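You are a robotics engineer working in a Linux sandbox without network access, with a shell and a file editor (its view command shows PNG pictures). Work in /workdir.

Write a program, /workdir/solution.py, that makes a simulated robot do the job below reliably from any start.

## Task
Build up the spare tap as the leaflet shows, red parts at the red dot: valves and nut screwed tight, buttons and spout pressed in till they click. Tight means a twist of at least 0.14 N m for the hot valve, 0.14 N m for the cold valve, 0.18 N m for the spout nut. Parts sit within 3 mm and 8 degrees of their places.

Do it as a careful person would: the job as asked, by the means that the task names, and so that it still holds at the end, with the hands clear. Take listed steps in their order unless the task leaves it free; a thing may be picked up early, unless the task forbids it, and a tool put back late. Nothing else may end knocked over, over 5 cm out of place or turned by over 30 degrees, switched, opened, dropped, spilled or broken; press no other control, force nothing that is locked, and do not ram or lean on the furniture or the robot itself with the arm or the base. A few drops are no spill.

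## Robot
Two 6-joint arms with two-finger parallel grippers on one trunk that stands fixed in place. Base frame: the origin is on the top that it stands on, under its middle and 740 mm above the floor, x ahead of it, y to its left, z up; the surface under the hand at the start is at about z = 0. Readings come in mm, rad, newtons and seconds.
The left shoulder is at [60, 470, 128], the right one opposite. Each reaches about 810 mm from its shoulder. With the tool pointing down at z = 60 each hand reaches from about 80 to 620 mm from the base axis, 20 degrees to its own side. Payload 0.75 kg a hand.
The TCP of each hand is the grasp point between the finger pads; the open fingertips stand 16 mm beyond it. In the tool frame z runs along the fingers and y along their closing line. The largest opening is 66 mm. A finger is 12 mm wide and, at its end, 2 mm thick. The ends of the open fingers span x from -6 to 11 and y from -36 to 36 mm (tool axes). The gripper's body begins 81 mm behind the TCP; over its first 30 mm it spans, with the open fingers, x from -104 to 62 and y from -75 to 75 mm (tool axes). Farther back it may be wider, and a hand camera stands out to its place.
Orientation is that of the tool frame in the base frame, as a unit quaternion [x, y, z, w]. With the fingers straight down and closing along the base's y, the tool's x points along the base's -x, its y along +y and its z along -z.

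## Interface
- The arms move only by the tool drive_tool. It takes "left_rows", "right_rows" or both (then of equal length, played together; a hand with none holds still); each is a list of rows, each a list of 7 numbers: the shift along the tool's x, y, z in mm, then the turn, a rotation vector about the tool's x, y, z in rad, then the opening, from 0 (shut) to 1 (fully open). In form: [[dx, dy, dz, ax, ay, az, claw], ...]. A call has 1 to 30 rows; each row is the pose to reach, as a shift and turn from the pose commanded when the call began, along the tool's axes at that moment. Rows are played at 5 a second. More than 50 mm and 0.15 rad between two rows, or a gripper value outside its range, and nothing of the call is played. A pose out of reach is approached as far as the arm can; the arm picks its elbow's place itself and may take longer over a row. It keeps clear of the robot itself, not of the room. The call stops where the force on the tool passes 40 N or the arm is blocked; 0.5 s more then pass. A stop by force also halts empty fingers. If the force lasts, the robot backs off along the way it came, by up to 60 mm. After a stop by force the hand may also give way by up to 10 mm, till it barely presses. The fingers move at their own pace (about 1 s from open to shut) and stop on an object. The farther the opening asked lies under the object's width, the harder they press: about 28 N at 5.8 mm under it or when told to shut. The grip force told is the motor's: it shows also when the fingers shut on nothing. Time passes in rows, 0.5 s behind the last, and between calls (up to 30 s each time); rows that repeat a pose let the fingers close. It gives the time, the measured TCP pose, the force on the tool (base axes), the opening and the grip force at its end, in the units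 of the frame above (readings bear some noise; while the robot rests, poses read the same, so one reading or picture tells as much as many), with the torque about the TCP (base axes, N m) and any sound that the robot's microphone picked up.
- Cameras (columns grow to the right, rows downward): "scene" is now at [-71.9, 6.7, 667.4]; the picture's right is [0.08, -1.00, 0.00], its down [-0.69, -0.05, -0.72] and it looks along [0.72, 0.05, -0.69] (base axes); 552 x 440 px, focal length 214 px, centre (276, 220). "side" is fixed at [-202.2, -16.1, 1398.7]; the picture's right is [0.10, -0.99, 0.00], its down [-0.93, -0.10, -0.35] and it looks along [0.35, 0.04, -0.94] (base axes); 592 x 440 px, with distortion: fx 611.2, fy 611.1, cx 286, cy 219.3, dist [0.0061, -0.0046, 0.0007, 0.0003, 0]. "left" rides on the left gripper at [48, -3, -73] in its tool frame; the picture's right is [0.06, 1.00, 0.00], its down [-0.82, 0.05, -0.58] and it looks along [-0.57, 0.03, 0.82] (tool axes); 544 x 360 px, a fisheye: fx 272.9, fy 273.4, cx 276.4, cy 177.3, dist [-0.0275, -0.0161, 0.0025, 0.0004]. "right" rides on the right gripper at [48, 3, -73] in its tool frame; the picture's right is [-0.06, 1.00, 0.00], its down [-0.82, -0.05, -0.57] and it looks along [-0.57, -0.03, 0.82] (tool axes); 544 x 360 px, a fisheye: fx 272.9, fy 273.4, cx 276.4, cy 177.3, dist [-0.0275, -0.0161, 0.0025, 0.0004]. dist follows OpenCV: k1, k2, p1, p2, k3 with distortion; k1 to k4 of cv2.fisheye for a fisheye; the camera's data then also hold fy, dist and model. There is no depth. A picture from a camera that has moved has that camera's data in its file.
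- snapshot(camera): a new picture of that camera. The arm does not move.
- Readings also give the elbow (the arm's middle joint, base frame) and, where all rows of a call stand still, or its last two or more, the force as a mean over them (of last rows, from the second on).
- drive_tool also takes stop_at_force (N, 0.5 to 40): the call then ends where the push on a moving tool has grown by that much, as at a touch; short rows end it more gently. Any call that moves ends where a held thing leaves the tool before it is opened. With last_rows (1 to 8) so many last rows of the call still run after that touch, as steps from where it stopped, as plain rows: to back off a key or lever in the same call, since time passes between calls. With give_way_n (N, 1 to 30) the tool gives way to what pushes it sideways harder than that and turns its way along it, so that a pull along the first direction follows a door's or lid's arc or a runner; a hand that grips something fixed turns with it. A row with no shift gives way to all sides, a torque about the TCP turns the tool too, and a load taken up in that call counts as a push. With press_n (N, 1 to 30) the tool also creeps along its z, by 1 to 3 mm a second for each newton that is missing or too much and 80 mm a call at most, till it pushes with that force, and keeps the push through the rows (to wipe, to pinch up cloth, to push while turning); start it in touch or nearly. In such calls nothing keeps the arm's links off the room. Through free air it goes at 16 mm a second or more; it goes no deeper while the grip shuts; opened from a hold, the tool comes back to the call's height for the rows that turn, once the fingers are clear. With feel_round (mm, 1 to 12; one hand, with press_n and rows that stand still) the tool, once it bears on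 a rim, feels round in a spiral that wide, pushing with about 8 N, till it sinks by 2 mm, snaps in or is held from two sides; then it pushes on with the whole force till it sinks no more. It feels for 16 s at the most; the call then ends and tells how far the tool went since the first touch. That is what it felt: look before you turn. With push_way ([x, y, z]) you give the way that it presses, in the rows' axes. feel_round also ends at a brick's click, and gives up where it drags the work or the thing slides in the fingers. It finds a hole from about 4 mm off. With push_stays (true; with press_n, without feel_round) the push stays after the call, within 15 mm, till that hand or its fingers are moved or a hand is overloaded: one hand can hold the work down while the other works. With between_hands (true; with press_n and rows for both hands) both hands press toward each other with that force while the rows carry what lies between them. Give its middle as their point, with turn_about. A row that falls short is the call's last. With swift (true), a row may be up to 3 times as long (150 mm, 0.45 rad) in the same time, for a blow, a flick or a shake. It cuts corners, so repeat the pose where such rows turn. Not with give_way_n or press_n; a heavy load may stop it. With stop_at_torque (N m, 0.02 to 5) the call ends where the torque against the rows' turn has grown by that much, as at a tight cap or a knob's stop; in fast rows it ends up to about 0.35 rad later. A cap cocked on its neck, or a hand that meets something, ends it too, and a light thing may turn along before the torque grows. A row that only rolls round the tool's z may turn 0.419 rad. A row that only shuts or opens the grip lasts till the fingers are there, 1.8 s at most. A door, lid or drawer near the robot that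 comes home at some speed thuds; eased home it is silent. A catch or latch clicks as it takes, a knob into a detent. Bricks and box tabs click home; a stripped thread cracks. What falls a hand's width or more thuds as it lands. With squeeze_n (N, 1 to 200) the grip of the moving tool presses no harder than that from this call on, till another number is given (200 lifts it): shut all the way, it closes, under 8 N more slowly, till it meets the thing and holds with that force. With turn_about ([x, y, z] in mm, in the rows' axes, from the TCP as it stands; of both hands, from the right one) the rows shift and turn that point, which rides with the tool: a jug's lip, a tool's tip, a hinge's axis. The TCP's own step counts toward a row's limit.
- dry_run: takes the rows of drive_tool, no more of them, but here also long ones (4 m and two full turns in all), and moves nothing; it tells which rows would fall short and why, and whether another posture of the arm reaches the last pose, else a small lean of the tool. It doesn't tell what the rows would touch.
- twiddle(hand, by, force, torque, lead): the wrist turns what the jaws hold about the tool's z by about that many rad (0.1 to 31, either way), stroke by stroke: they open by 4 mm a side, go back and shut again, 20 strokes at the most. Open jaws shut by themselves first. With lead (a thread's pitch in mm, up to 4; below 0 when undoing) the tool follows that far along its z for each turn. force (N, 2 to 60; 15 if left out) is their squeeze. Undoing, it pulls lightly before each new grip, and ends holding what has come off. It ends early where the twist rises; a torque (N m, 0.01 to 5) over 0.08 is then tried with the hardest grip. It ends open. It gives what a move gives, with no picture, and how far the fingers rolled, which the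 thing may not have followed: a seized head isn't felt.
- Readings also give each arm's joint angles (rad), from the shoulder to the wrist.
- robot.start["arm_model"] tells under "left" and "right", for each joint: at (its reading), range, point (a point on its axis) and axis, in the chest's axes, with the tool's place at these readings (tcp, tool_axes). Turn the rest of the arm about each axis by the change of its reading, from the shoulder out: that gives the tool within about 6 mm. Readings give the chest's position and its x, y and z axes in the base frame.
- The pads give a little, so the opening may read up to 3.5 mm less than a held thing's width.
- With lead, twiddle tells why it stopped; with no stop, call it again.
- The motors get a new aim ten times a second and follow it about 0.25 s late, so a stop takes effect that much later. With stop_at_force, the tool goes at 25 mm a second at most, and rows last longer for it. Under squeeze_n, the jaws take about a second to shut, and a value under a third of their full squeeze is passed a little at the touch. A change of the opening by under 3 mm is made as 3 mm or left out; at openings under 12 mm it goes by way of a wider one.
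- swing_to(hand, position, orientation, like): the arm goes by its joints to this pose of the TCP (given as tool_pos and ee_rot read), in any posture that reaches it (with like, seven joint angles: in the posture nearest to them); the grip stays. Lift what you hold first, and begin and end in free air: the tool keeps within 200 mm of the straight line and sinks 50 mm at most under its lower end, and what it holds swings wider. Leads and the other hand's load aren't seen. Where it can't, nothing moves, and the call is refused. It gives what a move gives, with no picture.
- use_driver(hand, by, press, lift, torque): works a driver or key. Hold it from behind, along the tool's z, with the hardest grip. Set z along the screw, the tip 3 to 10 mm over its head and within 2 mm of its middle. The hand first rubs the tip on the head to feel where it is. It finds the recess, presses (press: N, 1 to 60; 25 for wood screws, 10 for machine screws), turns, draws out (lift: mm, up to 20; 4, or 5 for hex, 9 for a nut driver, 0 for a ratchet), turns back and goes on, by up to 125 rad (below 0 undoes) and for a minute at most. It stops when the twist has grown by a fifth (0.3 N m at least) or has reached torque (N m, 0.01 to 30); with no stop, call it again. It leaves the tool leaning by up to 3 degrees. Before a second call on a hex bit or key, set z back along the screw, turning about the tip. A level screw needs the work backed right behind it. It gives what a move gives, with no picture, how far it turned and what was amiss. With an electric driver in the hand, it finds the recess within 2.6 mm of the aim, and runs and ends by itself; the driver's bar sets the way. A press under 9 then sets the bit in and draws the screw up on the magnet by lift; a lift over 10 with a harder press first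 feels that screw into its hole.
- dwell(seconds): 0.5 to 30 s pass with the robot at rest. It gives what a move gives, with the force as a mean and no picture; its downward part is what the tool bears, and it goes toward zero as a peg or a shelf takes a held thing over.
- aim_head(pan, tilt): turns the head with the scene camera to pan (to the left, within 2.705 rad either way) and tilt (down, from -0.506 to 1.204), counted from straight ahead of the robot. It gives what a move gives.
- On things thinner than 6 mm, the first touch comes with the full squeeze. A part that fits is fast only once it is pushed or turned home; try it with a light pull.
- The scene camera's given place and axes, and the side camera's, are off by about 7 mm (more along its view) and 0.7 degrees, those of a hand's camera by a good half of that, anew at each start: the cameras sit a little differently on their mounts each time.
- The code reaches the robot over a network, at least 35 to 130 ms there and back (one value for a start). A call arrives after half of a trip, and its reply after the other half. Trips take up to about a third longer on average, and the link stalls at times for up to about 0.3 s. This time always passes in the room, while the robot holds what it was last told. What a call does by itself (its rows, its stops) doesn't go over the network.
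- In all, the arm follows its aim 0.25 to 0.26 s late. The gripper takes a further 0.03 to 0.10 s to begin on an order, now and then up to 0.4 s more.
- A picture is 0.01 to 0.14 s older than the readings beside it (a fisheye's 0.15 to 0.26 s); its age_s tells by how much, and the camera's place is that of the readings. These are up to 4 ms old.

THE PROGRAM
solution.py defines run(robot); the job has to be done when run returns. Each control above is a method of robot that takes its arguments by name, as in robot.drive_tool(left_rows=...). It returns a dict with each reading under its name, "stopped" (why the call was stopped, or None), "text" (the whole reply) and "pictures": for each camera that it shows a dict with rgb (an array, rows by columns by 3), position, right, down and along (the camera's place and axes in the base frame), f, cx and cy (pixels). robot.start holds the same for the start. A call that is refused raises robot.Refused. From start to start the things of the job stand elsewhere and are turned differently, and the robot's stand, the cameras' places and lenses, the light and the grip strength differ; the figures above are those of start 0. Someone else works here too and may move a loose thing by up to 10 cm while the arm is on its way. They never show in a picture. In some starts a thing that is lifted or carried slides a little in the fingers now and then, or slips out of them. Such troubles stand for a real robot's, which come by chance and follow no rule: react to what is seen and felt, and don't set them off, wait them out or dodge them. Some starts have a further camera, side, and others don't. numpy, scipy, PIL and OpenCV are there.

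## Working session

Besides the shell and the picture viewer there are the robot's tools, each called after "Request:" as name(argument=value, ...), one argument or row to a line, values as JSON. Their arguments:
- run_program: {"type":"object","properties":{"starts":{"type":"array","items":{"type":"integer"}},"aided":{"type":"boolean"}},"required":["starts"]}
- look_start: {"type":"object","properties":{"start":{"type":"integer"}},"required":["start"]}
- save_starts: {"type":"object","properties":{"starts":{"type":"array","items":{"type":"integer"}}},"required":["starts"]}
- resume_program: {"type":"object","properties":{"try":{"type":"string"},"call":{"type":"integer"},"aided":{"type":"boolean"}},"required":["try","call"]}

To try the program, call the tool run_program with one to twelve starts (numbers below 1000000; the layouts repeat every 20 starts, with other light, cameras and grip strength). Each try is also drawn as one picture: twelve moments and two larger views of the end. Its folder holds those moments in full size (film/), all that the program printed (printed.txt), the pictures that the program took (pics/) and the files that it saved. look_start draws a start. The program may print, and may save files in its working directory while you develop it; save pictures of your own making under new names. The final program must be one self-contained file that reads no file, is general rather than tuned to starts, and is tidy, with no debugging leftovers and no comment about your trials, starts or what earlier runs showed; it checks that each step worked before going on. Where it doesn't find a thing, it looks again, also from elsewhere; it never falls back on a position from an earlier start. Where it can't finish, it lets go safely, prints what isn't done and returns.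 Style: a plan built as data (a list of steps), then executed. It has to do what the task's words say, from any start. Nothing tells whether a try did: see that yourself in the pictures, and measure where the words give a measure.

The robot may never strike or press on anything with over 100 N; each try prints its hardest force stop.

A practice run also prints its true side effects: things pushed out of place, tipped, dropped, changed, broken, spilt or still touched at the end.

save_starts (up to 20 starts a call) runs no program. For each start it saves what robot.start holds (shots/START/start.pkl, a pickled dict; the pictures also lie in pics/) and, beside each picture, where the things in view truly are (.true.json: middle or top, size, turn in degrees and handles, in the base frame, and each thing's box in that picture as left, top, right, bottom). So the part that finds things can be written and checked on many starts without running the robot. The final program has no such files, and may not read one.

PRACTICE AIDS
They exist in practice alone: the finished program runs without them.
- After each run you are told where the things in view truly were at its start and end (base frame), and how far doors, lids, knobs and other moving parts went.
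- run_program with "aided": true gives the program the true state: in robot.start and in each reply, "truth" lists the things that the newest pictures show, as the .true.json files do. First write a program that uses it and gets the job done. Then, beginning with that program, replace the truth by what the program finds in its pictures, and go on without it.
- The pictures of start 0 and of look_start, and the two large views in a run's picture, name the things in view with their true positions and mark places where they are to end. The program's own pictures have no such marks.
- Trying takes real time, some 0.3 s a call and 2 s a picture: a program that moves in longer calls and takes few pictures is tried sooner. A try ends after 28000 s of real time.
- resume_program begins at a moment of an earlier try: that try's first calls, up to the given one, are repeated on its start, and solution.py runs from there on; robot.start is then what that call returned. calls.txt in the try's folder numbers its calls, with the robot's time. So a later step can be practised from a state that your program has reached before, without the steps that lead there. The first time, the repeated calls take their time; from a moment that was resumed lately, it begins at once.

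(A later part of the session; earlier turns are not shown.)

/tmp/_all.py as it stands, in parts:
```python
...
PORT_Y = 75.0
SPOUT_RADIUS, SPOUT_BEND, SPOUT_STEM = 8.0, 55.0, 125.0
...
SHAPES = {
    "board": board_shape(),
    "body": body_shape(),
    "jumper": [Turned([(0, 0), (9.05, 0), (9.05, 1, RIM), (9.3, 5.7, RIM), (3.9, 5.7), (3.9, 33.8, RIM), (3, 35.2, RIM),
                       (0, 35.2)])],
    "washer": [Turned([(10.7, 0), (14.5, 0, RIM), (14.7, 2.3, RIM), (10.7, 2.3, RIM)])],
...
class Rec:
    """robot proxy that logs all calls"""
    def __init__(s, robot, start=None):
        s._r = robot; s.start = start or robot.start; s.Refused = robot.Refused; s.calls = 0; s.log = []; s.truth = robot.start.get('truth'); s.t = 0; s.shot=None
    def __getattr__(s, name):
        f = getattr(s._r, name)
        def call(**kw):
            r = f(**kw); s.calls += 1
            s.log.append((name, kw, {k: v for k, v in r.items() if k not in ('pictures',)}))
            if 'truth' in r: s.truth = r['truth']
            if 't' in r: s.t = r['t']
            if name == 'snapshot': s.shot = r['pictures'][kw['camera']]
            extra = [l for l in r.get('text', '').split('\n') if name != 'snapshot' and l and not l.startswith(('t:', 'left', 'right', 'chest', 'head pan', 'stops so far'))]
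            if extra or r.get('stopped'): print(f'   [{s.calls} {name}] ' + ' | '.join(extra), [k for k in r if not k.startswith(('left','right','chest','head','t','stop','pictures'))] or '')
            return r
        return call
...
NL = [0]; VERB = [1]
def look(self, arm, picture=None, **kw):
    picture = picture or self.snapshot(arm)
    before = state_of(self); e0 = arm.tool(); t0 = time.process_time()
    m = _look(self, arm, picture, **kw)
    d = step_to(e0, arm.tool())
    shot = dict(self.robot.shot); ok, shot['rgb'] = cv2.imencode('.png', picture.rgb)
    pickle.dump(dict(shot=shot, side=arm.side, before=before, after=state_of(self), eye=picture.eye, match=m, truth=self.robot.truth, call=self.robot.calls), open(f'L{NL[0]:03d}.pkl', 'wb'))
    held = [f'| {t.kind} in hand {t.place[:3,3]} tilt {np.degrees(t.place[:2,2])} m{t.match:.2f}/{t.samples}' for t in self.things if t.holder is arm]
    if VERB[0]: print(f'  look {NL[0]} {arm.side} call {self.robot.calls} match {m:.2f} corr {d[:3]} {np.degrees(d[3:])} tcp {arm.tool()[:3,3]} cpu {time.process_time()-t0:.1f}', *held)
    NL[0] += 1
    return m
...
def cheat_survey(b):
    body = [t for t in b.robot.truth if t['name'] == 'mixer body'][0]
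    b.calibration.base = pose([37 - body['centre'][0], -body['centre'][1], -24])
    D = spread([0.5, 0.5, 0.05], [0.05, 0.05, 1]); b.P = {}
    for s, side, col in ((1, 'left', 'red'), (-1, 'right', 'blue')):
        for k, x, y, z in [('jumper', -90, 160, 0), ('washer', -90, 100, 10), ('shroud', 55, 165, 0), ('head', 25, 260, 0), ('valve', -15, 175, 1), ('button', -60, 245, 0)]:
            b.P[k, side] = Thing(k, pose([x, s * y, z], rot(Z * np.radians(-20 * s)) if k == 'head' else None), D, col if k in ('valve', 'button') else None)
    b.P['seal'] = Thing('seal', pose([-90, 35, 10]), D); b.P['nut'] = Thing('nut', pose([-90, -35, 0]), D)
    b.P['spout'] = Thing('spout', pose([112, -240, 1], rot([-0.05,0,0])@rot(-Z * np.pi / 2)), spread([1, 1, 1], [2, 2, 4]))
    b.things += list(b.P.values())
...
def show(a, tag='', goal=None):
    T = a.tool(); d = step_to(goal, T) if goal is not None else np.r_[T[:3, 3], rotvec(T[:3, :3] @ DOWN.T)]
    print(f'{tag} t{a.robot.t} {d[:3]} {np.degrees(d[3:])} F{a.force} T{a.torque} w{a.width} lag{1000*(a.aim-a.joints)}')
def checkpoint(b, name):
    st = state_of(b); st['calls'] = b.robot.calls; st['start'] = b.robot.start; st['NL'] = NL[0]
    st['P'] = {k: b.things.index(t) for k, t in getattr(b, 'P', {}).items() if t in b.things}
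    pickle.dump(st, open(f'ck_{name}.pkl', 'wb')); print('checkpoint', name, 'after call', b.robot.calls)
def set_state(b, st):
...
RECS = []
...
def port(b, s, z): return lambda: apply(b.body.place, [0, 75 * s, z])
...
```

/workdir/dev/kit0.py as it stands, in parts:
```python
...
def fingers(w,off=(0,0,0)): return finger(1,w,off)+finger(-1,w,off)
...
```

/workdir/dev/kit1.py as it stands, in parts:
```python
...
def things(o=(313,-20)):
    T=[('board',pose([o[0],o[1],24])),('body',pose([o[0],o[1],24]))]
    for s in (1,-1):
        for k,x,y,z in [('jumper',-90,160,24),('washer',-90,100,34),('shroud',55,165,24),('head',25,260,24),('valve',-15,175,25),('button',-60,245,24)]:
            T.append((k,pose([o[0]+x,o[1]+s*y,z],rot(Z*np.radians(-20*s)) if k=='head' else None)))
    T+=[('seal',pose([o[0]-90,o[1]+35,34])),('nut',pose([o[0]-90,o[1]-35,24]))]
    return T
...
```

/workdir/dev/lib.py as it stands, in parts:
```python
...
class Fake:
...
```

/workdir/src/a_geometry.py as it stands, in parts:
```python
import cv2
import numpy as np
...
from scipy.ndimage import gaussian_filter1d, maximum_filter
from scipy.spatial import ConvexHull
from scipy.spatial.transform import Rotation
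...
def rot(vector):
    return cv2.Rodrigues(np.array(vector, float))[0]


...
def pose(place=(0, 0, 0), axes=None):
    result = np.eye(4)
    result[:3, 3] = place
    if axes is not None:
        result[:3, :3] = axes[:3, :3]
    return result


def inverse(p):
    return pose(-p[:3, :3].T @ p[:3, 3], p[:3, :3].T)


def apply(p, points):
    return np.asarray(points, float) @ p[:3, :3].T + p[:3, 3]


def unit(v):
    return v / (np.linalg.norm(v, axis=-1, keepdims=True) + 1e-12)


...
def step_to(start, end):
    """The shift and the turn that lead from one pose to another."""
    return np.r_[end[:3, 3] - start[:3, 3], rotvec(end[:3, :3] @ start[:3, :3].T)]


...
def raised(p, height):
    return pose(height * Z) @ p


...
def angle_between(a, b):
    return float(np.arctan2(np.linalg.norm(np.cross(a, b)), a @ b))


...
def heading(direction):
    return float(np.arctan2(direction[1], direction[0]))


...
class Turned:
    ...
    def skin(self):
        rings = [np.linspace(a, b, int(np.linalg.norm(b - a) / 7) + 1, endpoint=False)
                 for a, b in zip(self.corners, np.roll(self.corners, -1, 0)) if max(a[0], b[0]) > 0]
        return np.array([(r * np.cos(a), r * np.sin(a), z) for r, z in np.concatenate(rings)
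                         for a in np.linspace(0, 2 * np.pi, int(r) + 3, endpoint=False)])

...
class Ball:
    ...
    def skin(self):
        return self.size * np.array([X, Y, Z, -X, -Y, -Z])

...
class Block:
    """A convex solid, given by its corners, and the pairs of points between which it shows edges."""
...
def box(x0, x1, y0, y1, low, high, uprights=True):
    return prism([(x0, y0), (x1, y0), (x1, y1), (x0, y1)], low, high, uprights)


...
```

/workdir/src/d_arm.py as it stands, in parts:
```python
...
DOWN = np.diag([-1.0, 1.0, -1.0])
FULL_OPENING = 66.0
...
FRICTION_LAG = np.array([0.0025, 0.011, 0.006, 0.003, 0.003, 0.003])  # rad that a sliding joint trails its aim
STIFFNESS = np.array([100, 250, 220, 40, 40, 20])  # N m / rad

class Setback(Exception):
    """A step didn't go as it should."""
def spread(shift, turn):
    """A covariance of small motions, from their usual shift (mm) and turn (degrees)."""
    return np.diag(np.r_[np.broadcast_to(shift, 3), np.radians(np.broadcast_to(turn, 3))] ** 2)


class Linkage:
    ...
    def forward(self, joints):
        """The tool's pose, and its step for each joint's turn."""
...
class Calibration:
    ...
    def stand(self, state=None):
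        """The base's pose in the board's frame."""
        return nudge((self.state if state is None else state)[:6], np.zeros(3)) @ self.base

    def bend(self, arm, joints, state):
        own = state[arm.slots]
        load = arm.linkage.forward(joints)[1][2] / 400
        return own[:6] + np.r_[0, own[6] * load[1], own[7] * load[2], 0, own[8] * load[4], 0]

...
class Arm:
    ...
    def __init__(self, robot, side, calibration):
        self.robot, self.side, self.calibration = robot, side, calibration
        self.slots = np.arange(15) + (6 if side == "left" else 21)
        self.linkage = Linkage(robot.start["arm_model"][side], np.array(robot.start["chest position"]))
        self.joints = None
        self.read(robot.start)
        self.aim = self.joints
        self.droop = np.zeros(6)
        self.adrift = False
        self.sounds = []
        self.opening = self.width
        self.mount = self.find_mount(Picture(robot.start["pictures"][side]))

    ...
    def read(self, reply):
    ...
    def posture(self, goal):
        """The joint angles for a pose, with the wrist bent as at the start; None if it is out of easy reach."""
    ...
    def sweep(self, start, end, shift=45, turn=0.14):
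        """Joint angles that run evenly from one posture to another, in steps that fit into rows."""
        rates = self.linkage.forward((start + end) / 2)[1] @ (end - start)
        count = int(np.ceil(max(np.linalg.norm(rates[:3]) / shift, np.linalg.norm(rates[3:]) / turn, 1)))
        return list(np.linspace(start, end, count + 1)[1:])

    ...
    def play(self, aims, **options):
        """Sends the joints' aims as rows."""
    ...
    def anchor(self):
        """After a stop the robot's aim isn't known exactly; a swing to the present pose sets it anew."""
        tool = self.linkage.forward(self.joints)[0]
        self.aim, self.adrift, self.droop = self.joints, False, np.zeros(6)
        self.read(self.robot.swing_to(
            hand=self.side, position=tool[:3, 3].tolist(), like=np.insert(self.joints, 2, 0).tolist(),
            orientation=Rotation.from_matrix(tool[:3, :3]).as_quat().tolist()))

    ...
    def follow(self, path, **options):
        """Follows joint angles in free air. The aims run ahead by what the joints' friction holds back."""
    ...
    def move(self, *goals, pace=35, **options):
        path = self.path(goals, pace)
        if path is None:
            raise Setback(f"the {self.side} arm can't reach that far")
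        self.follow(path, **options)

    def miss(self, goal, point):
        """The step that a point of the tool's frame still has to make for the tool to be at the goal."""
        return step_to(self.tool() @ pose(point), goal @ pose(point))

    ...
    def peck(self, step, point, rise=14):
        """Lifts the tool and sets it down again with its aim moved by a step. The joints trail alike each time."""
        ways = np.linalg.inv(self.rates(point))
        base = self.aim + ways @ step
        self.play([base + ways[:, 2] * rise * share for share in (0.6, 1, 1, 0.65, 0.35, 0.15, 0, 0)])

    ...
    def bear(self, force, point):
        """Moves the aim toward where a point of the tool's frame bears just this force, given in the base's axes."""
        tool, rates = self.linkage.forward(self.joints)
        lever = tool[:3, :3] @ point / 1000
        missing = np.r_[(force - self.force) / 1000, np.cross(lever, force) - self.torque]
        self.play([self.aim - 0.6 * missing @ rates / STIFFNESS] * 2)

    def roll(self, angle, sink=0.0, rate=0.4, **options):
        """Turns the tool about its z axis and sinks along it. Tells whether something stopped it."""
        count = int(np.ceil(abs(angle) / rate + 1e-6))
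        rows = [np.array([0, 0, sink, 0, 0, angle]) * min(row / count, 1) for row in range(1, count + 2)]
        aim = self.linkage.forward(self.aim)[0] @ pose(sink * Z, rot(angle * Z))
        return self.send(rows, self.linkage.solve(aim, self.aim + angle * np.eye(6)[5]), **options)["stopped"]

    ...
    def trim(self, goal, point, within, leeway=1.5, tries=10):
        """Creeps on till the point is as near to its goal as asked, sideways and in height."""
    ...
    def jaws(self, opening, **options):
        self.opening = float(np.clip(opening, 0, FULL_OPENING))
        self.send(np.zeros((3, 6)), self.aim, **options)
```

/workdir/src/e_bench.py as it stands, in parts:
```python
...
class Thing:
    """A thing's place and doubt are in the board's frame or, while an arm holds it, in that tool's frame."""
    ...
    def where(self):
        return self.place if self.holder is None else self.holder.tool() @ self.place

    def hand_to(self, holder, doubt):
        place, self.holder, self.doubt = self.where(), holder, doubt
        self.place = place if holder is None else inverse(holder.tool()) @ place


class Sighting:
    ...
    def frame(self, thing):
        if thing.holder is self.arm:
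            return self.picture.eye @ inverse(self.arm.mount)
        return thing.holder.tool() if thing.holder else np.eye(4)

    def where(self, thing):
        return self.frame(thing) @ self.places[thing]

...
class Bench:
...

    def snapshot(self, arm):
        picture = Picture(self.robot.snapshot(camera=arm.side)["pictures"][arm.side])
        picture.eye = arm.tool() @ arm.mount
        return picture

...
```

```bash
cd /workdir; cat > src/f_room.py <<'E'


# ---------------------------------------------------------------------------
# Room to move in
# ---------------------------------------------------------------------------

TIP = 15.8  # the fingertips' place along the tool's z
PALM = [box(-24, 24, -77, 77, -101, -77), box(-122, 15, -27, 27, -140, -88),
        box(15, 63, -12, 12, -93, -68), box(-42, 42, -42, 42, -225, -133)]
FINGER = Block([(x, y, TIP) for x in (-3, 9.5) for y in (0, 2.5)]
               + [(x, y, z) for x in (-30, 30) for y in (4, 33) for z in (-42, -77)])
ROOMY = 15.0  # mm of gap that leave nothing to wish for
CROSSING = 85.0  # mm over the board at which fingertips and loads cross it


class Room:
    """What a hand and its load have to keep clear of: the things, the board, and the leaflet's place behind it."""

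    def __init__(self, things, arm, but=None):
        clouds = [apply(thing.place, thing.skin) for thing in things if not thing.holder and thing is not but]
        self.points, self.firsts = np.concatenate(clouds), np.cumsum([0] + [len(cloud) for cloud in clouds[:-1]])
        self.tree = cKDTree(self.points)
        self.arm = arm
        self.ends = np.concatenate([[TIP * Z]] + [apply(thing.place, thing.skin) for thing in things if thing.holder is arm])

    def gaps(self, tool, opening):
        points = apply(inverse(tool), self.points)
        beside = np.c_[points[:, 0], abs(points[:, 1]) - opening / 2, points[:, 2]]
        gaps = np.array([block.gaps(points) for block in PALM] + [FINGER.gaps(beside)])
        x, _, z = apply(tool, np.concatenate([block.corners for block in PALM])).T
        load = self.tree.query(apply(tool, self.ends), distance_upper_bound=ROOMY)[0].min()
        return np.r_[np.minimum.reduceat(gaps, self.firsts, axis=1).ravel(), z.min(), (160 + 0.3 * z - x).min(), load]

    def crowding(self, tool, opening):
        return (np.maximum(ROOMY - self.gaps(tool, opening), 0) ** 2).sum()

    def awkwardness(self, tools, opening):
        """A cost for working at these poses: little room, a stretched arm or a twisted wrist."""
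        postures = [self.arm.posture(tool) for tool in tools]
        if any(joints is None for joints in postures):
            return np.inf
        return (max(self.crowding(tool, opening) for tool in tools)
                + max(4 * joints[5] ** 2 + 300 * max(0.8 - joints[2], 0) ** 2 for joints in postures))

    def above(self, tool, height):
        """The pose straight above where the lowest point has this height, or as near to that as the arm reaches."""
        rise = max(height - apply(tool, self.ends)[:, 2].min(), 0)
        while rise > 0 and self.arm.posture(raised(tool, rise)) is None:
            rise -= 8
        return raised(tool, max(rise, 0))

    def route(self, goal, opening):
        """Joint angles that lead up, across and down to the goal, as low as there is room."""
        arm, start, routes = self.arm, self.arm.tool(), []
        least = min(self.gaps(start, opening).min(), self.gaps(goal, opening).min(), ROOMY) - 2
        for height in np.arange(CROSSING, 300, 25):
            rising, top = arm.path([self.above(start, height)], pace=25), arm.posture(self.above(goal, height))
            sinking = None if top is None else arm.path([goal], pace=25, joints=top)
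            if rising and sinking:
                path = rising + arm.sweep(rising[-1], top, 35, 0.13) + sinking
                routes.append((min(self.gaps(arm.calibration.tool(arm, joints), opening).min() for joints in path), path))
                if routes[-1][0] > least:
                    break
        gap, path = max(routes, key=lambda route: route[0], default=(-np.inf, None))
        if gap < min(least, 4):
            raise Setback(f"the {arm.side} hand finds no free way")
        return path
E
sed -i 's/from scipy.spatial import ConvexHull/from scipy.spatial import ConvexHull, cKDTree/; s/^import cv2$/from collections import namedtuple\n\nimport cv2/' src/a_geometry.py
cat > src/h_skills.py <<'E'


# ---------------------------------------------------------------------------
# Handling the parts
# ---------------------------------------------------------------------------

# How a part is held: the fingertips' height over its foot, the width that the jaws read, their
# squeeze, and the place of its axis along the tool's x.
Hold = namedtuple("Hold", "tip width squeeze offset", defaults=(200, 2.4))
HOLDS = {
    "jumper": Hold(26, 6.5), "washer": Hold(-0.5, 28), "valve": Hold(29, 19.5, offset=1.2), "seal": Hold(-0.3, 24.5, 5),
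    "nut": Hold(5, 35, 14, 1.2), "shroud": Hold(18, 37), "head": Hold(4, 23.3, offset=3.2), "button": Hold(2.5, 16.6),
    "spout": Hold(100, 15.5)}

# How a part goes in, as heights of its foot over the body's: what it has to clear, the stages
# on its way down, and where it ends.
Fit = namedtuple("Fit", "top stages seat")
FITS = {
    "jumper": Fit(58, (51.5, 43, 36), 36), "washer": Fit(71, (58.6,), 56), "valve": Fit(71, (66.5, 55), 48.3),
    "seal": Fit(64, (64.3,), 62.5), "nut": Fit(66, (58.5,), 53), "shroud": Fit(117.5, (79, 69, 58), 58),
    "head": Fit(117.5, (112.5, 103, 92), 92), "button": Fit(117.5, (112.5,), 111),
    "spout": Fit(71.5, (66.5, 57, 47, 36.5), 34.8)}
RINGS = ("washer", "seal")

# A thread's pitch, the hold for the last twist, and that twist in N m.
Thread = namedtuple("Thread", "pitch hold twist")
THREADS = {"valve": Thread(1.75, Hold(15.5, 24, offset=1.2), 0.26), "nut": Thread(1.5, Hold(5, 35, offset=1.2), 0.31)}

# A grip: the tool's pose in the part's frame, and from where in that frame the hand comes.
Grip = namedtuple("Grip", "tool approach hold")
SLID = spread([2.5, 0.3, 2.5], [1, 6, 1])
YAWS = np.radians(np.arange(0, 360, 15))


def grip_from_above(kind, yaw, hold=None):
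    hold = hold or HOLDS[kind]
    top = max(apply(solid.frame, solid.skin())[:, 2].max() for solid in SHAPES[kind])
    tool = pose(hold.tip * Z, rot(yaw * Z) @ DOWN) @ pose([-hold.offset, 0, -TIP])
    return Grip(tool, Z * max(top - hold.tip + 14, 30), hold)


def carrying_grips(kind):
    if kind == "spout":
        tool = pose(HOLDS[kind].tip * Z, rot(np.pi * Z) @ rot(-np.radians(20) * Y) @ DOWN) @ pose([-2, 0, -5])
        return [Grip(tool, 45 * X, HOLDS[kind])]
    return [grip_from_above(kind, yaw) for yaw in (YAWS[3::6] if kind == "head" else YAWS)]


def side_grips(bend, lean):
    """Grips on the spout from either side, with the fingers closing in its plane, at an angle along its bend."""
    outward, downward = np.array([np.cos(bend), 0, np.sin(bend)]), np.array([np.sin(bend), 0, -np.cos(bend)])
    middle = SPOUT_BEND * (outward - X) + Z * (SPOUT_STEM if bend else HOLDS["spout"].tip + 5)
    grips = []
    for side in (1, -1):
        pointing = np.cos(lean) * downward + np.sin(lean) * side * Y
        axes = np.c_[np.cross(-side * outward, pointing), -side * outward, pointing]
        grips.append(Grip(pose(middle, axes) @ pose([-2, 0, -5]), -45 * side * Y, HOLDS["spout"]))
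    return grips


class Fitter:
    def __init__(self, robot):
        self.bench = Bench(robot)
        self.arm = None
        self.parts = {}
        self.done = set()
        self.chance = np.random.default_rng(1)

    # -- getting about

    def room(self, arm=None, but=None):
        return Room(self.bench.things, arm or self.arm, but)

    def travel(self, goal):
        if self.arm.adrift:
            self.arm.anchor()
        held = any(thing.holder is self.arm for thing in self.bench.things)
        self.arm.follow(self.room().route(goal, self.arm.width if held else self.arm.opening))

    def park(self):
        side = np.sign(self.arm.linkage.points[0, 1])
        self.travel(self.bench.calibration.stand() @ pose([200, 340 * side, 230], rot(-0.7 * side * Z) @ DOWN))

    def use(self, arm):
        if self.arm not in (None, arm):
            self.park()
        self.arm = arm

    def watch(self, part):
        """Looks, and makes sure that the part is where it is thought to be."""
        self.bench.look(self.arm)
        if not part.seen:
            raise Lost(part)

    def spot(self, port, height=0.0, yaw=0.0):
        return self.bench.body.place @ pose([0, port, height], rot(yaw * Z))

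    # -- taking and letting go

    def best_spot(self, arm, part, port, in_hand):
        """The part's yaw at which the hand has most room to put it in, and the cost of that."""
        fit, room = FITS[part.kind], self.room(arm, but=part)
        yaws = {"head": YAWS[::6], "spout": YAWS[15:20]}.get(part.kind, YAWS)
        costs = [room.awkwardness([self.spot(port, height, yaw) @ inverse(in_hand) for height in (fit.top + 10, fit.stages[-1])],
                                  HOLDS[part.kind].width + 9) for yaw in yaws]
        return yaws[np.argmin(costs)], min(costs)

    def best_grip(self, arm, part, grips):
        room = self.room(arm, but=part)
        costs = [room.awkwardness([part.place @ pose(share * grip.approach) @ grip.tool for share in (0, 0.5, 1, 1.5)],
                                  grip.hold.width + 20) for grip in grips]
        return grips[np.argmin(costs)], min(costs)

    def close_on(self, part, grip, within=1.0):
        """Brings the open fingers from near by to their grip, and shuts them."""
        arm, hold = self.arm, grip.hold
        pads = np.array([hold.offset, 0, TIP - 4])
        if np.linalg.norm(arm.miss(part.place @ grip.tool, pads)[:3]) > 5:
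            arm.move(part.place @ pose(8 * unit(grip.approach)) @ grip.tool, part.place @ grip.tool, pace=8)
            self.watch(part)
        arm.trim(part.place @ grip.tool, pads, within, leeway=1.0)
        arm.jaws(0, squeeze_n=hold.squeeze)
        if abs(arm.width - hold.width) > 3:
            raise Setback(f"the fingers closed to {arm.width:.0f} mm, not on the {part.kind}")

    def take(self, part, grip):
        self.arm.opening = grip.hold.width + 20
        self.travel(part.place @ pose(grip.approach) @ grip.tool)
        part.doubt = part.doubt + spread([1, 1, 0.2], [0.2, 0.2, 2])
        self.watch(part)
        self.close_on(part, grip)

    def lift(self, part):
        part.hand_to(self.arm, spread([0.7, 0.3, 0.5], [1, 2, 1]))
        part.place[:3, 3] -= Y * apply(part.place, HOLDS[part.kind].tip * Z)[1]
        self.arm.move(raised(self.arm.tool(), 50 if part.kind == "spout" else 30), pace=10)
        self.watch(part)

    def fetch(self, part, port):
        """Picks the part up with the arm that has the easier work."""
        choices = []
        for arm in self.bench.arms.values():
            grip, cost = self.best_grip(arm, part, carrying_grips(part.kind))
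            if cost < np.inf:
                choices.append((cost + self.best_spot(arm, part, port, inverse(grip.tool))[1], arm, grip))
        cost, arm, grip = min(choices, key=lambda choice: choice[0], default=(np.inf, None, None))
        if cost == np.inf:
            raise Setback(f"no hand reaches the {part.kind}")
        self.use(arm)
        self.take(part, grip)
        self.lift(part)

    def let_go(self, part, away):
        """Opens the fingers a little and draws them away by this step."""
        if part.holder:
            part.hand_to(None, part.doubt)
        self.arm.release(self.arm.width + 9)
        self.arm.move(pose(away) @ self.arm.tool(), pace=12)

    # -- putting in

    def misfit(self, part, port, height):
        """How far the part's foot is beside and above a height in a port, in mm, and its tilt in degrees."""
        place = inverse(self.spot(port, height)) @ part.where()
        return np.hypot(*place[:2, 3]), place[2, 3], np.degrees(angle_between(place[:3, 2], Z))

    def peck_down(self, part, port, yaw, height, last):
        """Sets the held part down, lifts it and sets it down a little elsewhere, till its foot gets to this height."""
        def arrived():
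            beside, above, _ = self.misfit(part, port, height)
            return above < 1.8 and (beside < 0.55 or part.kind not in RINGS)

        for attempt in range(12):
            foot = part.place[:3, 3]
            step = self.arm.miss(self.spot(port, height - 1, yaw) @ inverse(part.place), foot)
            if attempt:
                step *= [0.7, 0.7, 0, 0.3, 0.3, 0.3]
                step[2] = -1.2 * (self.misfit(part, port, height)[1] > 1.3 and self.arm.force[2] < 6)
                step[:2] += self.chance.normal(size=2) * 0.12 * attempt * (part.kind not in RINGS)
            self.arm.peck(step, foot)
            if arrived() and not last and self.arm.force[2] < 6:
                return
            if arrived() or attempt % 2 or part.kind not in RINGS:
                self.watch(part)
                if arrived():
                    return
        raise Setback(f"the {part.kind} doesn't go in")

    def put_in(self, part, port):
        """Fetches the part and brings it down into its port. It is still held at the end."""
        if not part.holder:
            self.fetch(part, port)
        fit = FITS[part.kind]
        yaw, _ = self.best_spot(self.arm, part, port, part.place)
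        self.travel(self.spot(port, fit.top + 14, yaw) @ inverse(part.place))
        part.doubt = part.doubt + SLID
        self.watch(part)
        over = min(fit.stages[0] + 11, fit.top + 7)
        self.arm.move(*[self.spot(port, height, yaw) @ inverse(part.place) for height in (fit.top + 7, over)], pace=10)
        self.watch(part)
        for height in fit.stages:
            self.peck_down(part, port, yaw, height, last=height == fit.stages[-1])

    def check(self, part, port, height):
        """Looks whether the part sits in its port."""
        ring = part.kind in RINGS
        part.place = self.spot(port, height, heading((inverse(self.spot(port)) @ part.place)[:3, 0]))
        part.doubt = spread([1, 1, 0.1 if ring else 1.5], [0.5, 0.5, 4] if ring else [1.5, 1.5, 4])
        self.watch(part)
        beside, above, tilt = self.misfit(part, port, height)
        if beside > (1.3 if ring else 2.2) or above > 2.2 or tilt > 5:
            raise Setback(f"the {part.kind} sits {beside:.1f} mm beside and {above:.1f} mm above its place")

    def lay_in(self, part, port):
        self.put_in(part, port)
        self.let_go(part, grip_from_above(part.kind, 0).approach)
        fit = FITS[part.kind]
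        self.check(part, port, fit.seat if part.kind in RINGS else fit.stages[-1])

    # -- screwing

    def free_rolls(self, part, opening):
        """How far the open hand can roll back and on from where it is, in rad."""
        room, tool, reach = self.room(but=part), self.arm.tool(), []
        least = min(room.gaps(tool, opening).min(), 4) - 1
        for way in (-1, 1):
            angles = np.arange(0, 2.85 - way * self.arm.joints[5], 0.1)
            tight = [room.gaps(tool @ pose(axes=rot(way * angle * Z)), opening).min() < least for angle in angles]
            reach.append(way * 0.1 * max(np.argmax(tight + [True]) - 1, 0))
        return reach

    def regrip(self, part, port, hold, most):
        """Lets go of a screwed part, rolls back and takes it again. Tells the twist that the wrist's friction shows."""
        arm = self.arm
        arm.release(max(hold.width, arm.width) + 12)
        arm.roll(max(self.free_rolls(part, arm.width)[0], -most))
        friction = abs(arm.twist())
        part.place = self.spot(port, (inverse(self.spot(port)) @ part.place)[2, 3], heading(part.place[:3, 0]))
        part.doubt = spread([0.3, 0.3, 1.0], [0.3, 0.3, 20])
        self.watch(part)
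        yaw = heading((inverse(part.place) @ arm.tool())[:3, 1]) - np.pi / 2
        self.close_on(part, grip_from_above(part.kind, yaw, hold), 0.8)
        return friction

    def tighten(self, part, port):
        """Twists on in small steps. Tells whether the part came tight."""
        thread, arm = THREADS[part.kind], self.arm
        goal = thread.twist + self.regrip(part, port, thread.hold, most=1.5)
        end = arm.joints[5] + min(self.free_rolls(part, arm.width)[1], 1.5)
        while arm.twist() < goal and arm.aim[5] < end:
            arm.roll((goal + 0.06 - max(arm.twist(), 0)) / STIFFNESS[5])
        return arm.twist() >= goal

    def screw_in(self, part, port):
        thread, fit = THREADS[part.kind], FITS[part.kind]
        beside, above, _ = self.misfit(part, port, fit.stages[-1])
        if part.holder or beside > 2.5 or above > 2.5:
            self.put_in(part, port)
            part.hand_to(None, part.doubt)
        else:
            self.take(part, self.best_grip(self.arm, part, carrying_grips(part.kind))[0])
        arm, friction = self.arm, 0.05
        for _ in range(16):
            start, angle = arm.joints[5], self.free_rolls(part, arm.width)[1]
            stopped = arm.roll(angle, angle * thread.pitch / (2 * np.pi), rate=0.25, stop_at_torque=0.12)
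            turned = arm.joints[5] - start
            part.place = part.place @ pose(-Z * turned * thread.pitch / (2 * np.pi), rot(-turned * Z))
            if (stopped or arm.twist() > friction + 0.11) and self.tighten(part, port):
                break
            friction = self.regrip(part, port, HOLDS[part.kind], most=6)
        else:
            raise Setback(f"the {part.kind} doesn't come tight")
        self.let_go(part, grip_from_above(part.kind, 0, thread.hold).approach)
        self.check(part, port, fit.seat)

    # -- pressing

    def press(self, point):
        """Presses down harder and harder with a point of the tool's frame. Tells whether something clicked."""
        arm = self.arm
        heard, start = len(arm.sounds), apply(arm.tool(), point)
        for force in np.arange(4, 36, 1.5):
            arm.bear(force * Z, point)
            if len(arm.sounds) > heard or np.linalg.norm(apply(arm.tool(), point) - start) > 9:
                break
        for share in (0.5, 0.1, 0):
            arm.bear(share * force * Z, point)
        return len(arm.sounds) > heard

    def press_button(self, part, port):
        fit = FITS[part.kind]
        beside, above, _ = self.misfit(part, port, fit.stages[-1])
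        if part.holder or beside > 2.5 or above > 2.5:
            self.lay_in(part, port)
        arm, tips = self.arm, np.array([3.2, 0, TIP])
        top = part.place @ pose(part.skin[:, 2].max() * Z)
        goal = pose(top[:3, 3], rot(Z * heading(-arm.tool()[:3, 0])) @ DOWN) @ pose(-tips)
        arm.jaws(0, squeeze_n=200)
        arm.move(raised(goal, 8), pace=8)
        arm.trim(raised(goal, 8), tips, 1.0, 3)
        arm.peck(arm.miss(raised(goal, -2), tips), tips)
        clicked = self.press(tips)
        arm.move(raised(arm.tool(), 25), pace=12)
        arm.jaws(40)
        if not clicked:
            raise Setback("the button doesn't click")
        self.check(part, port, fit.seat)

    # -- the spout

    def view_spout(self, part, port):
        """Looks at the standing spout from a little way off, and tells by how much it has to be turned."""
        self.travel(self.spot(port) @ pose([-110, -130 if self.arm.side == "right" else 130, 150],
                                           rot(Z * (0.8 if self.arm.side == "right" else -0.8)) @ rot(-0.5 * Y) @ DOWN))
        part.place = self.spot(port, FITS["spout"].stages[-1], heading((inverse(self.spot(port)) @ part.place)[:3, 0]))
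        part.doubt = spread([0.3, 0.3, 1.5], [0.4, 0.4, 10])
        self.watch(part)
        return -heading((inverse(self.spot(port)) @ part.place)[:3, 0])

    def fit_spout(self, part, port):
        fit = FITS[part.kind]
        beside, above, _ = self.misfit(part, port, fit.stages[-1])
        if part.holder or beside > 2.5 or above > 2.5:
            self.put_in(part, port)
            self.let_go(part, part.where()[:3, :3] @ carrying_grips("spout")[0].approach)
        for _ in range(5):
            turn = self.view_spout(part, port)
            if abs(turn) < np.radians(3):
                break
            grip = side_grips(0, np.radians(40))[self.arm.side == "left"]
            self.take(part, grip)
            self.arm.move(*[part.place @ pose(axes=rot(angle * Z)) @ grip.tool for angle in np.linspace(0, turn, 12)[1:]])
            part.place = part.place @ pose(axes=rot(turn * Z))
            self.let_go(part, part.place[:3, :3] @ grip.approach)
        else:
            raise Setback("the spout doesn't turn to the front")
        grip = side_grips(np.radians(45), np.radians(60))[self.arm.side == "left"]
        self.take(part, grip)
        clicked = self.press(apply(inverse(grip.tool), grip.tool[2, 3] * Z))
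        self.let_go(part, part.place[:3, :3] @ grip.approach)
        if not clicked:
            raise Setback("the spout doesn't click")
        self.view_spout(part, port)


class Lost(Setback):
    def __init__(self, part):
        super().__init__(f"the {part.kind} isn't where it was")
        self.part = part
E
cat > src/y_plan.py <<'E'


# ---------------------------------------------------------------------------
# The plan
# ---------------------------------------------------------------------------

HOT, MIDDLE, COLD = PORT_Y, 0.0, -PORT_Y
Step = namedtuple("Step", "text skill kind port colour", defaults=(None,))
PLAN = [
    Step("jumper into the hot port", Fitter.lay_in, "jumper", HOT),
    Step("jumper into the cold port", Fitter.lay_in, "jumper", COLD),
    Step("washer onto the cold port", Fitter.lay_in, "washer", COLD),
    Step("washer onto the hot port", Fitter.lay_in, "washer", HOT),
    Step("hot valve screwed tight", Fitter.screw_in, "valve", HOT, "red"),
    Step("cold valve screwed tight", Fitter.screw_in, "valve", COLD, "blue"),
    Step("seal onto the middle port", Fitter.lay_in, "seal", MIDDLE),
    Step("spout nut screwed tight", Fitter.screw_in, "nut", MIDDLE),
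    Step("shroud over the cold valve", Fitter.lay_in, "shroud", COLD),
    Step("shroud over the hot valve", Fitter.lay_in, "shroud", HOT),
    Step("cross head onto the hot valve", Fitter.lay_in, "head", HOT),
    Step("cross head onto the cold valve", Fitter.lay_in, "head", COLD),
    Step("blue button pressed in", Fitter.press_button, "button", COLD, "blue"),
    Step("red button pressed in", Fitter.press_button, "button", HOT, "red"),
    Step("spout pressed in", Fitter.fit_spout, "spout", MIDDLE),
]
E
python3 - <<'E'
s=open('/workdir/src/d_arm.py').read()
s+='''
    def release(self, opening):
        """Takes the strain off the joints and opens the fingers."""
        self.opening = min(opening, FULL_OPENING)
        self.play([self.joints + self.droop] * 3)

    def twist(self):
        """The torque with which the wrist turns on, in N m."""
        return -self.torque @ self.linkage.forward(self.joints)[0][:3, 2]
'''
s=s.replace("STIFFNESS = np.array([100, 250, 220, 40, 40, 20])","STIFFNESS = np.array([100, 250, 220, 40, 40, 8.5])")
open('/workdir/src/d_arm.py','w').write(s)
E
cat > dev/devfoot.py <<'E'


# ======================= development only =======================
import pickle, os, time, copy, sys, traceback
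np.set_printoptions(precision=1, suppress=True, linewidth=200)
VERB = [1]; NL = [0]; RECS = []; LOG = []
def say(*a):
    LOG.append(' '.join(str(x) for x in a))
    if RECS: open('trace.txt', 'a').write(LOG[-1] + '\n')
class Rec:
    """robot proxy that logs all calls"""
    def __init__(s, robot, start=None):
        s._r = robot; s.start = start or robot.start; s.Refused = robot.Refused; s.calls = 0; s.log = []; s.truth = robot.start.get('truth'); s.t = 0; s.shot = None; s.known = {}; RECS.append(s)
    def __getattr__(s, name):
        f = getattr(s._r, name)
        def call(**kw):
            r = f(**kw); s.calls += 1
            s.log.append((name, kw, {k: v for k, v in r.items() if k not in ('pictures', 'text')}))
            if 'truth' in r: s.truth = r['truth']
            if 't' in r: s.t = r['t']
            if name == 'snapshot': s.shot = r['pictures'][kw['camera']]
            extra = [l for l in r.get('text', '').split('\n') if name != 'snapshot' and l and not l.startswith(('t:', 'left', 'right', 'chest', 'head pan', 'stops so far'))]
            if extra or r.get('stopped'): say(f'   [{s.calls} {name}] ' + ' | '.join(extra))
            return r
        return call
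ARMF = ('joints', 'width', 'mount', 'aim', 'opening', 'droop', 'adrift', 'sounds', 'force', 'torque')
def state_of(b):
    return dict(things=[(t.kind, t.colour, t.place.copy(), t.doubt.copy(), t.holder and t.holder.side, t.seen) for t in b.things],
                arms={k: {f: copy.deepcopy(getattr(a, f)) for f in ARMF} for k, a in b.arms.items()},
                cal=(b.calibration.base.copy(), b.calibration.state.copy(), b.calibration.doubt.copy()))
def set_state(b, st):
    b.things = []
    for kind, colour, place, doubt, holder, seen in st['things']:
        t = Thing(kind, place.copy(), doubt.copy(), colour); t.holder = holder and b.arms[holder]; t.seen = seen; b.things.append(t)
    b.board, b.body = b.things[:2]
    for k, a in b.arms.items():
        for f in ARMF: setattr(a, f, copy.deepcopy(st['arms'][k][f]))
    b.calibration.base, b.calibration.state, b.calibration.doubt = (x.copy() for x in st['cal'])
_look = Bench.look
FOCUS = [None]
NAMES = {'jumper': 'jumper', 'washer': 'washer', 'valve': 't valve|d valve', 'seal': 'seal', 'nut': 'nut', 'shroud': 'shroud', 'head': 'head', 'button': 'button', 'spout': 'neck'}
HALF = {'jumper': 17.6, 'washer': 1.1, 'valve': 34.6, 'seal': 1.8, 'nut': 9.2, 'shroud': 17.2, 'head': 9.1, 'button': 5.7}
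def true_of(b, part, truth=None, origin=None):
    """nearest true thing of that kind: centre in the board's frame, yaw, tilt"""
    truth = truth or b.robot.truth
    if not truth: return None
    origin = ORIGIN[0] if origin is None else origin
    c = [(np.array(t['centre']) - origin, t['yaw'], t['tilt']) for t in truth if any(n in t['name'] for n in NAMES[part.kind].split('|'))]
    return min(c, key=lambda x: np.linalg.norm(x[0] - part.where()[:3, 3]), default=None)
ORIGIN = [np.zeros(3)]
def look(self, arm, picture=None, **kw):
    picture = picture or self.snapshot(arm)
    before = state_of(self); e0 = arm.tool(); t0 = time.process_time()
    s = _look(self, arm, picture, **kw)
    d = step_to(e0, arm.tool()); p = FOCUS[0]
    shot = dict(self.robot.shot); ok, shot['rgb'] = cv2.imencode('.png', picture.rgb)
    pickle.dump(dict(shot=shot, side=arm.side, before=before, after=state_of(self), eye=picture.eye, match=s.match, truth=self.robot.truth, call=self.robot.calls, origin=ORIGIN[0],
                     focus=self.things.index(p) if p in self.things else None, matches={self.things.index(t): (m, s.samples[t]) for t, m in s.matches.items()}), open(f'L{NL[0]:03d}.pkl', 'wb'))
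    line = f'  L{NL[0]} {arm.side[0]} c{self.robot.calls} m{s.match:.2f} corr{d[:3]} F{arm.force} cpu{time.process_time()-t0:.1f}'
    if p is not None:
        W = p.where(); t = true_of(self, p)
        line += f' | {p.kind} m{s.matches.get(p, 0):.2f}/{s.samples.get(p, 0)} at{W[:3,3]} tilt{np.degrees(W[:2,2])} yaw{np.degrees(heading(W[:3,0])):.0f}'
        if p.holder: line += f' hand{p.place[:3,3]}'
        if t: line += f' true{t[0] - Z * HALF.get(p.kind, 0)} {t[1]} {t[2]}'
    say(line); NL[0] += 1
    return s
Bench.look = look
def traced(cls, name, show=lambda *a, **k: ''):
    f = getattr(cls, name)
    def g(self, *a, **k):
        r = f(self, *a, **k); say(f'    {name}', show(self, r, *a, **k)); return r
    setattr(cls, name, g)
def yaw_of(T): return np.degrees(heading(-T[:3, 0]))
traced(Arm, 'jaws', lambda s, r, *a, **k: f'{a[0]} -> {s.width} grip {s.robot.log[-1][2][s.side + "_gripper_force"]}')
traced(Arm, 'trim', lambda s, r, g, p, *a, **k: f'{r} c{s.robot.calls} miss{s.miss(g, p)[:3]}')
traced(Arm, 'peck', lambda s, r, st, p, **k: f'c{s.robot.calls} step{st[:3]} -> {apply(s.tool(), p)} F{s.force}')
traced(Arm, 'roll', lambda s, r, a, *x, **k: f'{a:.3f} q{s.joints[5]:.3f} twist {s.twist():.2f} w{s.width} F{s.force}')
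traced(Arm, 'bear', lambda s, r, f, p: f'{f[2]:.0f} F{s.force} T{10*s.torque} at{apply(s.tool(), p)} w{s.width}')
traced(Fitter, 'travel', lambda s, r, g: f'{s.arm.side[0]} c{s.arm.robot.calls} to{g[:3,3]} yaw{yaw_of(g):.0f} miss{s.arm.miss(g, Z)[:3]} elbow{s.arm.joints[2]:.2f}')
def cheat_survey(b, truth=None):
    body = [t for t in truth or b.robot.truth if t['name'] == 'mixer body'][0]
    ORIGIN[0] = np.array([body['centre'][0] - 37, body['centre'][1], 24.])
    b.calibration.base = pose(-ORIGIN[0])
    D = spread([0.5, 0.5, 0.05], [0.05, 0.05, 1])
    for s, col in ((1, 'red'), (-1, 'blue')):
        for k, x, y, z in [('jumper', -90, 160, 0), ('washer', -90, 100, 10), ('shroud', 55, 165, 0), ('head', 25, 260, 0), ('valve', -15, 175, 1), ('button', -60, 245, 0)]:
            b.things.append(Thing(k, pose([x, s * y, z], rot(Z * np.radians(-20 * s)) if k == 'head' else None), D, col if k in ('valve', 'button') else None))
    b.things += [Thing('seal', pose([-90, 35, 10]), D), Thing('nut', pose([-90, -35, 0]), D),
                 Thing('spout', pose([112.4, -245.8, 1], rot([-0.05, 0, 0]) @ rot(-Z * np.pi / 2)), spread([1, 1, 0.3], [1, 1, 4]))]
def down(p, yaw=0): return pose(p, rot(Z * np.radians(yaw)) @ DOWN)
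def lean(p, yaw, tilt): return pose(p, rot(Z * np.radians(yaw)) @ rot(-Y * np.radians(tilt)) @ DOWN)
def checkpoint(f, name):
    b = f.bench; st = state_of(b); st.update(calls=b.robot.calls, start={k: v for k, v in b.robot.start.items()}, NL=NL[0], origin=ORIGIN[0], arm=f.arm and f.arm.side,
        parts={k: b.things.index(t) for k, t in f.parts.items()}, done=f.done)
    st['start']['pictures'] = {k: v for k, v in st['start']['pictures'].items() if k in b.arms}
    pickle.dump(st, open(f'ck_{name}.pkl', 'wb')); say('checkpoint', name, 'after call', b.robot.calls)
def restore(robot, path):
    st = pickle.load(open(path, 'rb'))
    f = Fitter(Rec(robot, st['start'])); b = f.bench; set_state(b, st); b.robot.calls = st['calls']; NL[0] = st['NL']; ORIGIN[0] = st['origin']
    f.arm = st['arm'] and b.arms[st['arm']]; f.parts = {k: b.things[i] for k, i in st['parts'].items()}; f.done = st['done']
    return f
def run(robot):
    try: experiment(robot)
    finally:
        if RECS: pickle.dump(RECS[-1].log, open('log.pkl', 'wb'))
E
cat > dev/y1.py <<'E'
def steps(f, first=0, last=99):
    b = f.bench
    for n, step in list(enumerate(PLAN))[first:last]:
        checkpoint(f, n); say('STEP', n, step.text)
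        if (step.kind, step.port) not in f.parts:
            free = [t for t in b.things if t.kind == step.kind and t.colour == step.colour and t not in f.parts.values()]
            f.parts[step.kind, step.port] = min(free, key=lambda t: np.linalg.norm(t.place[:3, 3] - f.spot(step.port)[:3, 3]))
        part = FOCUS[0] = f.parts[step.kind, step.port]
        try: step.skill(f, part, step.port)
        except Setback as e:
            say('SETBACK', e); print('step', n, 'setback', e); b.robot.snapshot(camera='scene'); say([(t['name'], t['centre'], t['tilt']) for t in b.robot.truth]); return
    checkpoint(f, last); f.park(); print('done', b.robot.calls, NL[0])
def experiment(robot):
    f = Fitter(Rec(robot)); b = f.bench; cheat_survey(b)
    for a in b.arms.values(): b.look(a)
    for side, s in (('right', -1), ('left', 1)):
        f.use(b.arms[side]); f.travel(down([-110, 140 * s, 170], -30 * s)); b.look(f.arm)
    steps(f)
E
cat > dev/plan0.py <<'E'
from lib import *
import json
for n in (0,3,8,10,11):
    r=Fake(n); f=Fitter(r); b=f.bench; cheat_survey(b,json.load(open(f'/workdir/shots/{n}/pics/000_scene.true.json'))['things'] if 0 else TRUTH(n))
    print('start',n,ORIGIN[0])
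    for step in PLAN:
        t0=time.time()
        free=[t for t in b.things if t.kind==step.kind and t.colour==step.colour and t not in f.parts.values()]
        part=f.parts[step.kind,step.port]=min(free,key=lambda t:np.linalg.norm(t.place[:3,3]-f.spot(step.port)[:3,3]))
        out=[]
        for a in b.arms.values():
            g,c=f.best_grip(a,part,carrying_grips(part.kind))
            if c<np.inf:
                y,c2=f.best_spot(a,part,step.port,inverse(g.tool)); T=part.place@g.tool; U=f.spot(step.port,FITS[part.kind].stages[-1],y)@g.tool
                out.append((c+c2,f'{a.side[0]} pick yaw {yaw_of(T):.0f} cost {c:.0f} gap {f.room(a,part).gaps(T,g.hold.width+20).min():.0f} place yaw {yaw_of(U):.0f} cost {c2:.0f} gap {f.room(a,part).gaps(U,g.hold.width+9).min():.0f}',y))
        o=min(out); print('  ',step.text[:22].ljust(22),o[1],f'{time.time()-t0:.1f}s'); part.place=f.spot(step.port,FITS[part.kind].seat,o[2])
E
python3 - <<'E'
import json; t=json.load(open('/workdir/shots/0/pics/000_scene.true.json')); print(type(t), (t[0] if isinstance(t,list) else t.keys()))
E
```

```text
<class 'dict'> dict_keys(['time_s', 'things'])
```

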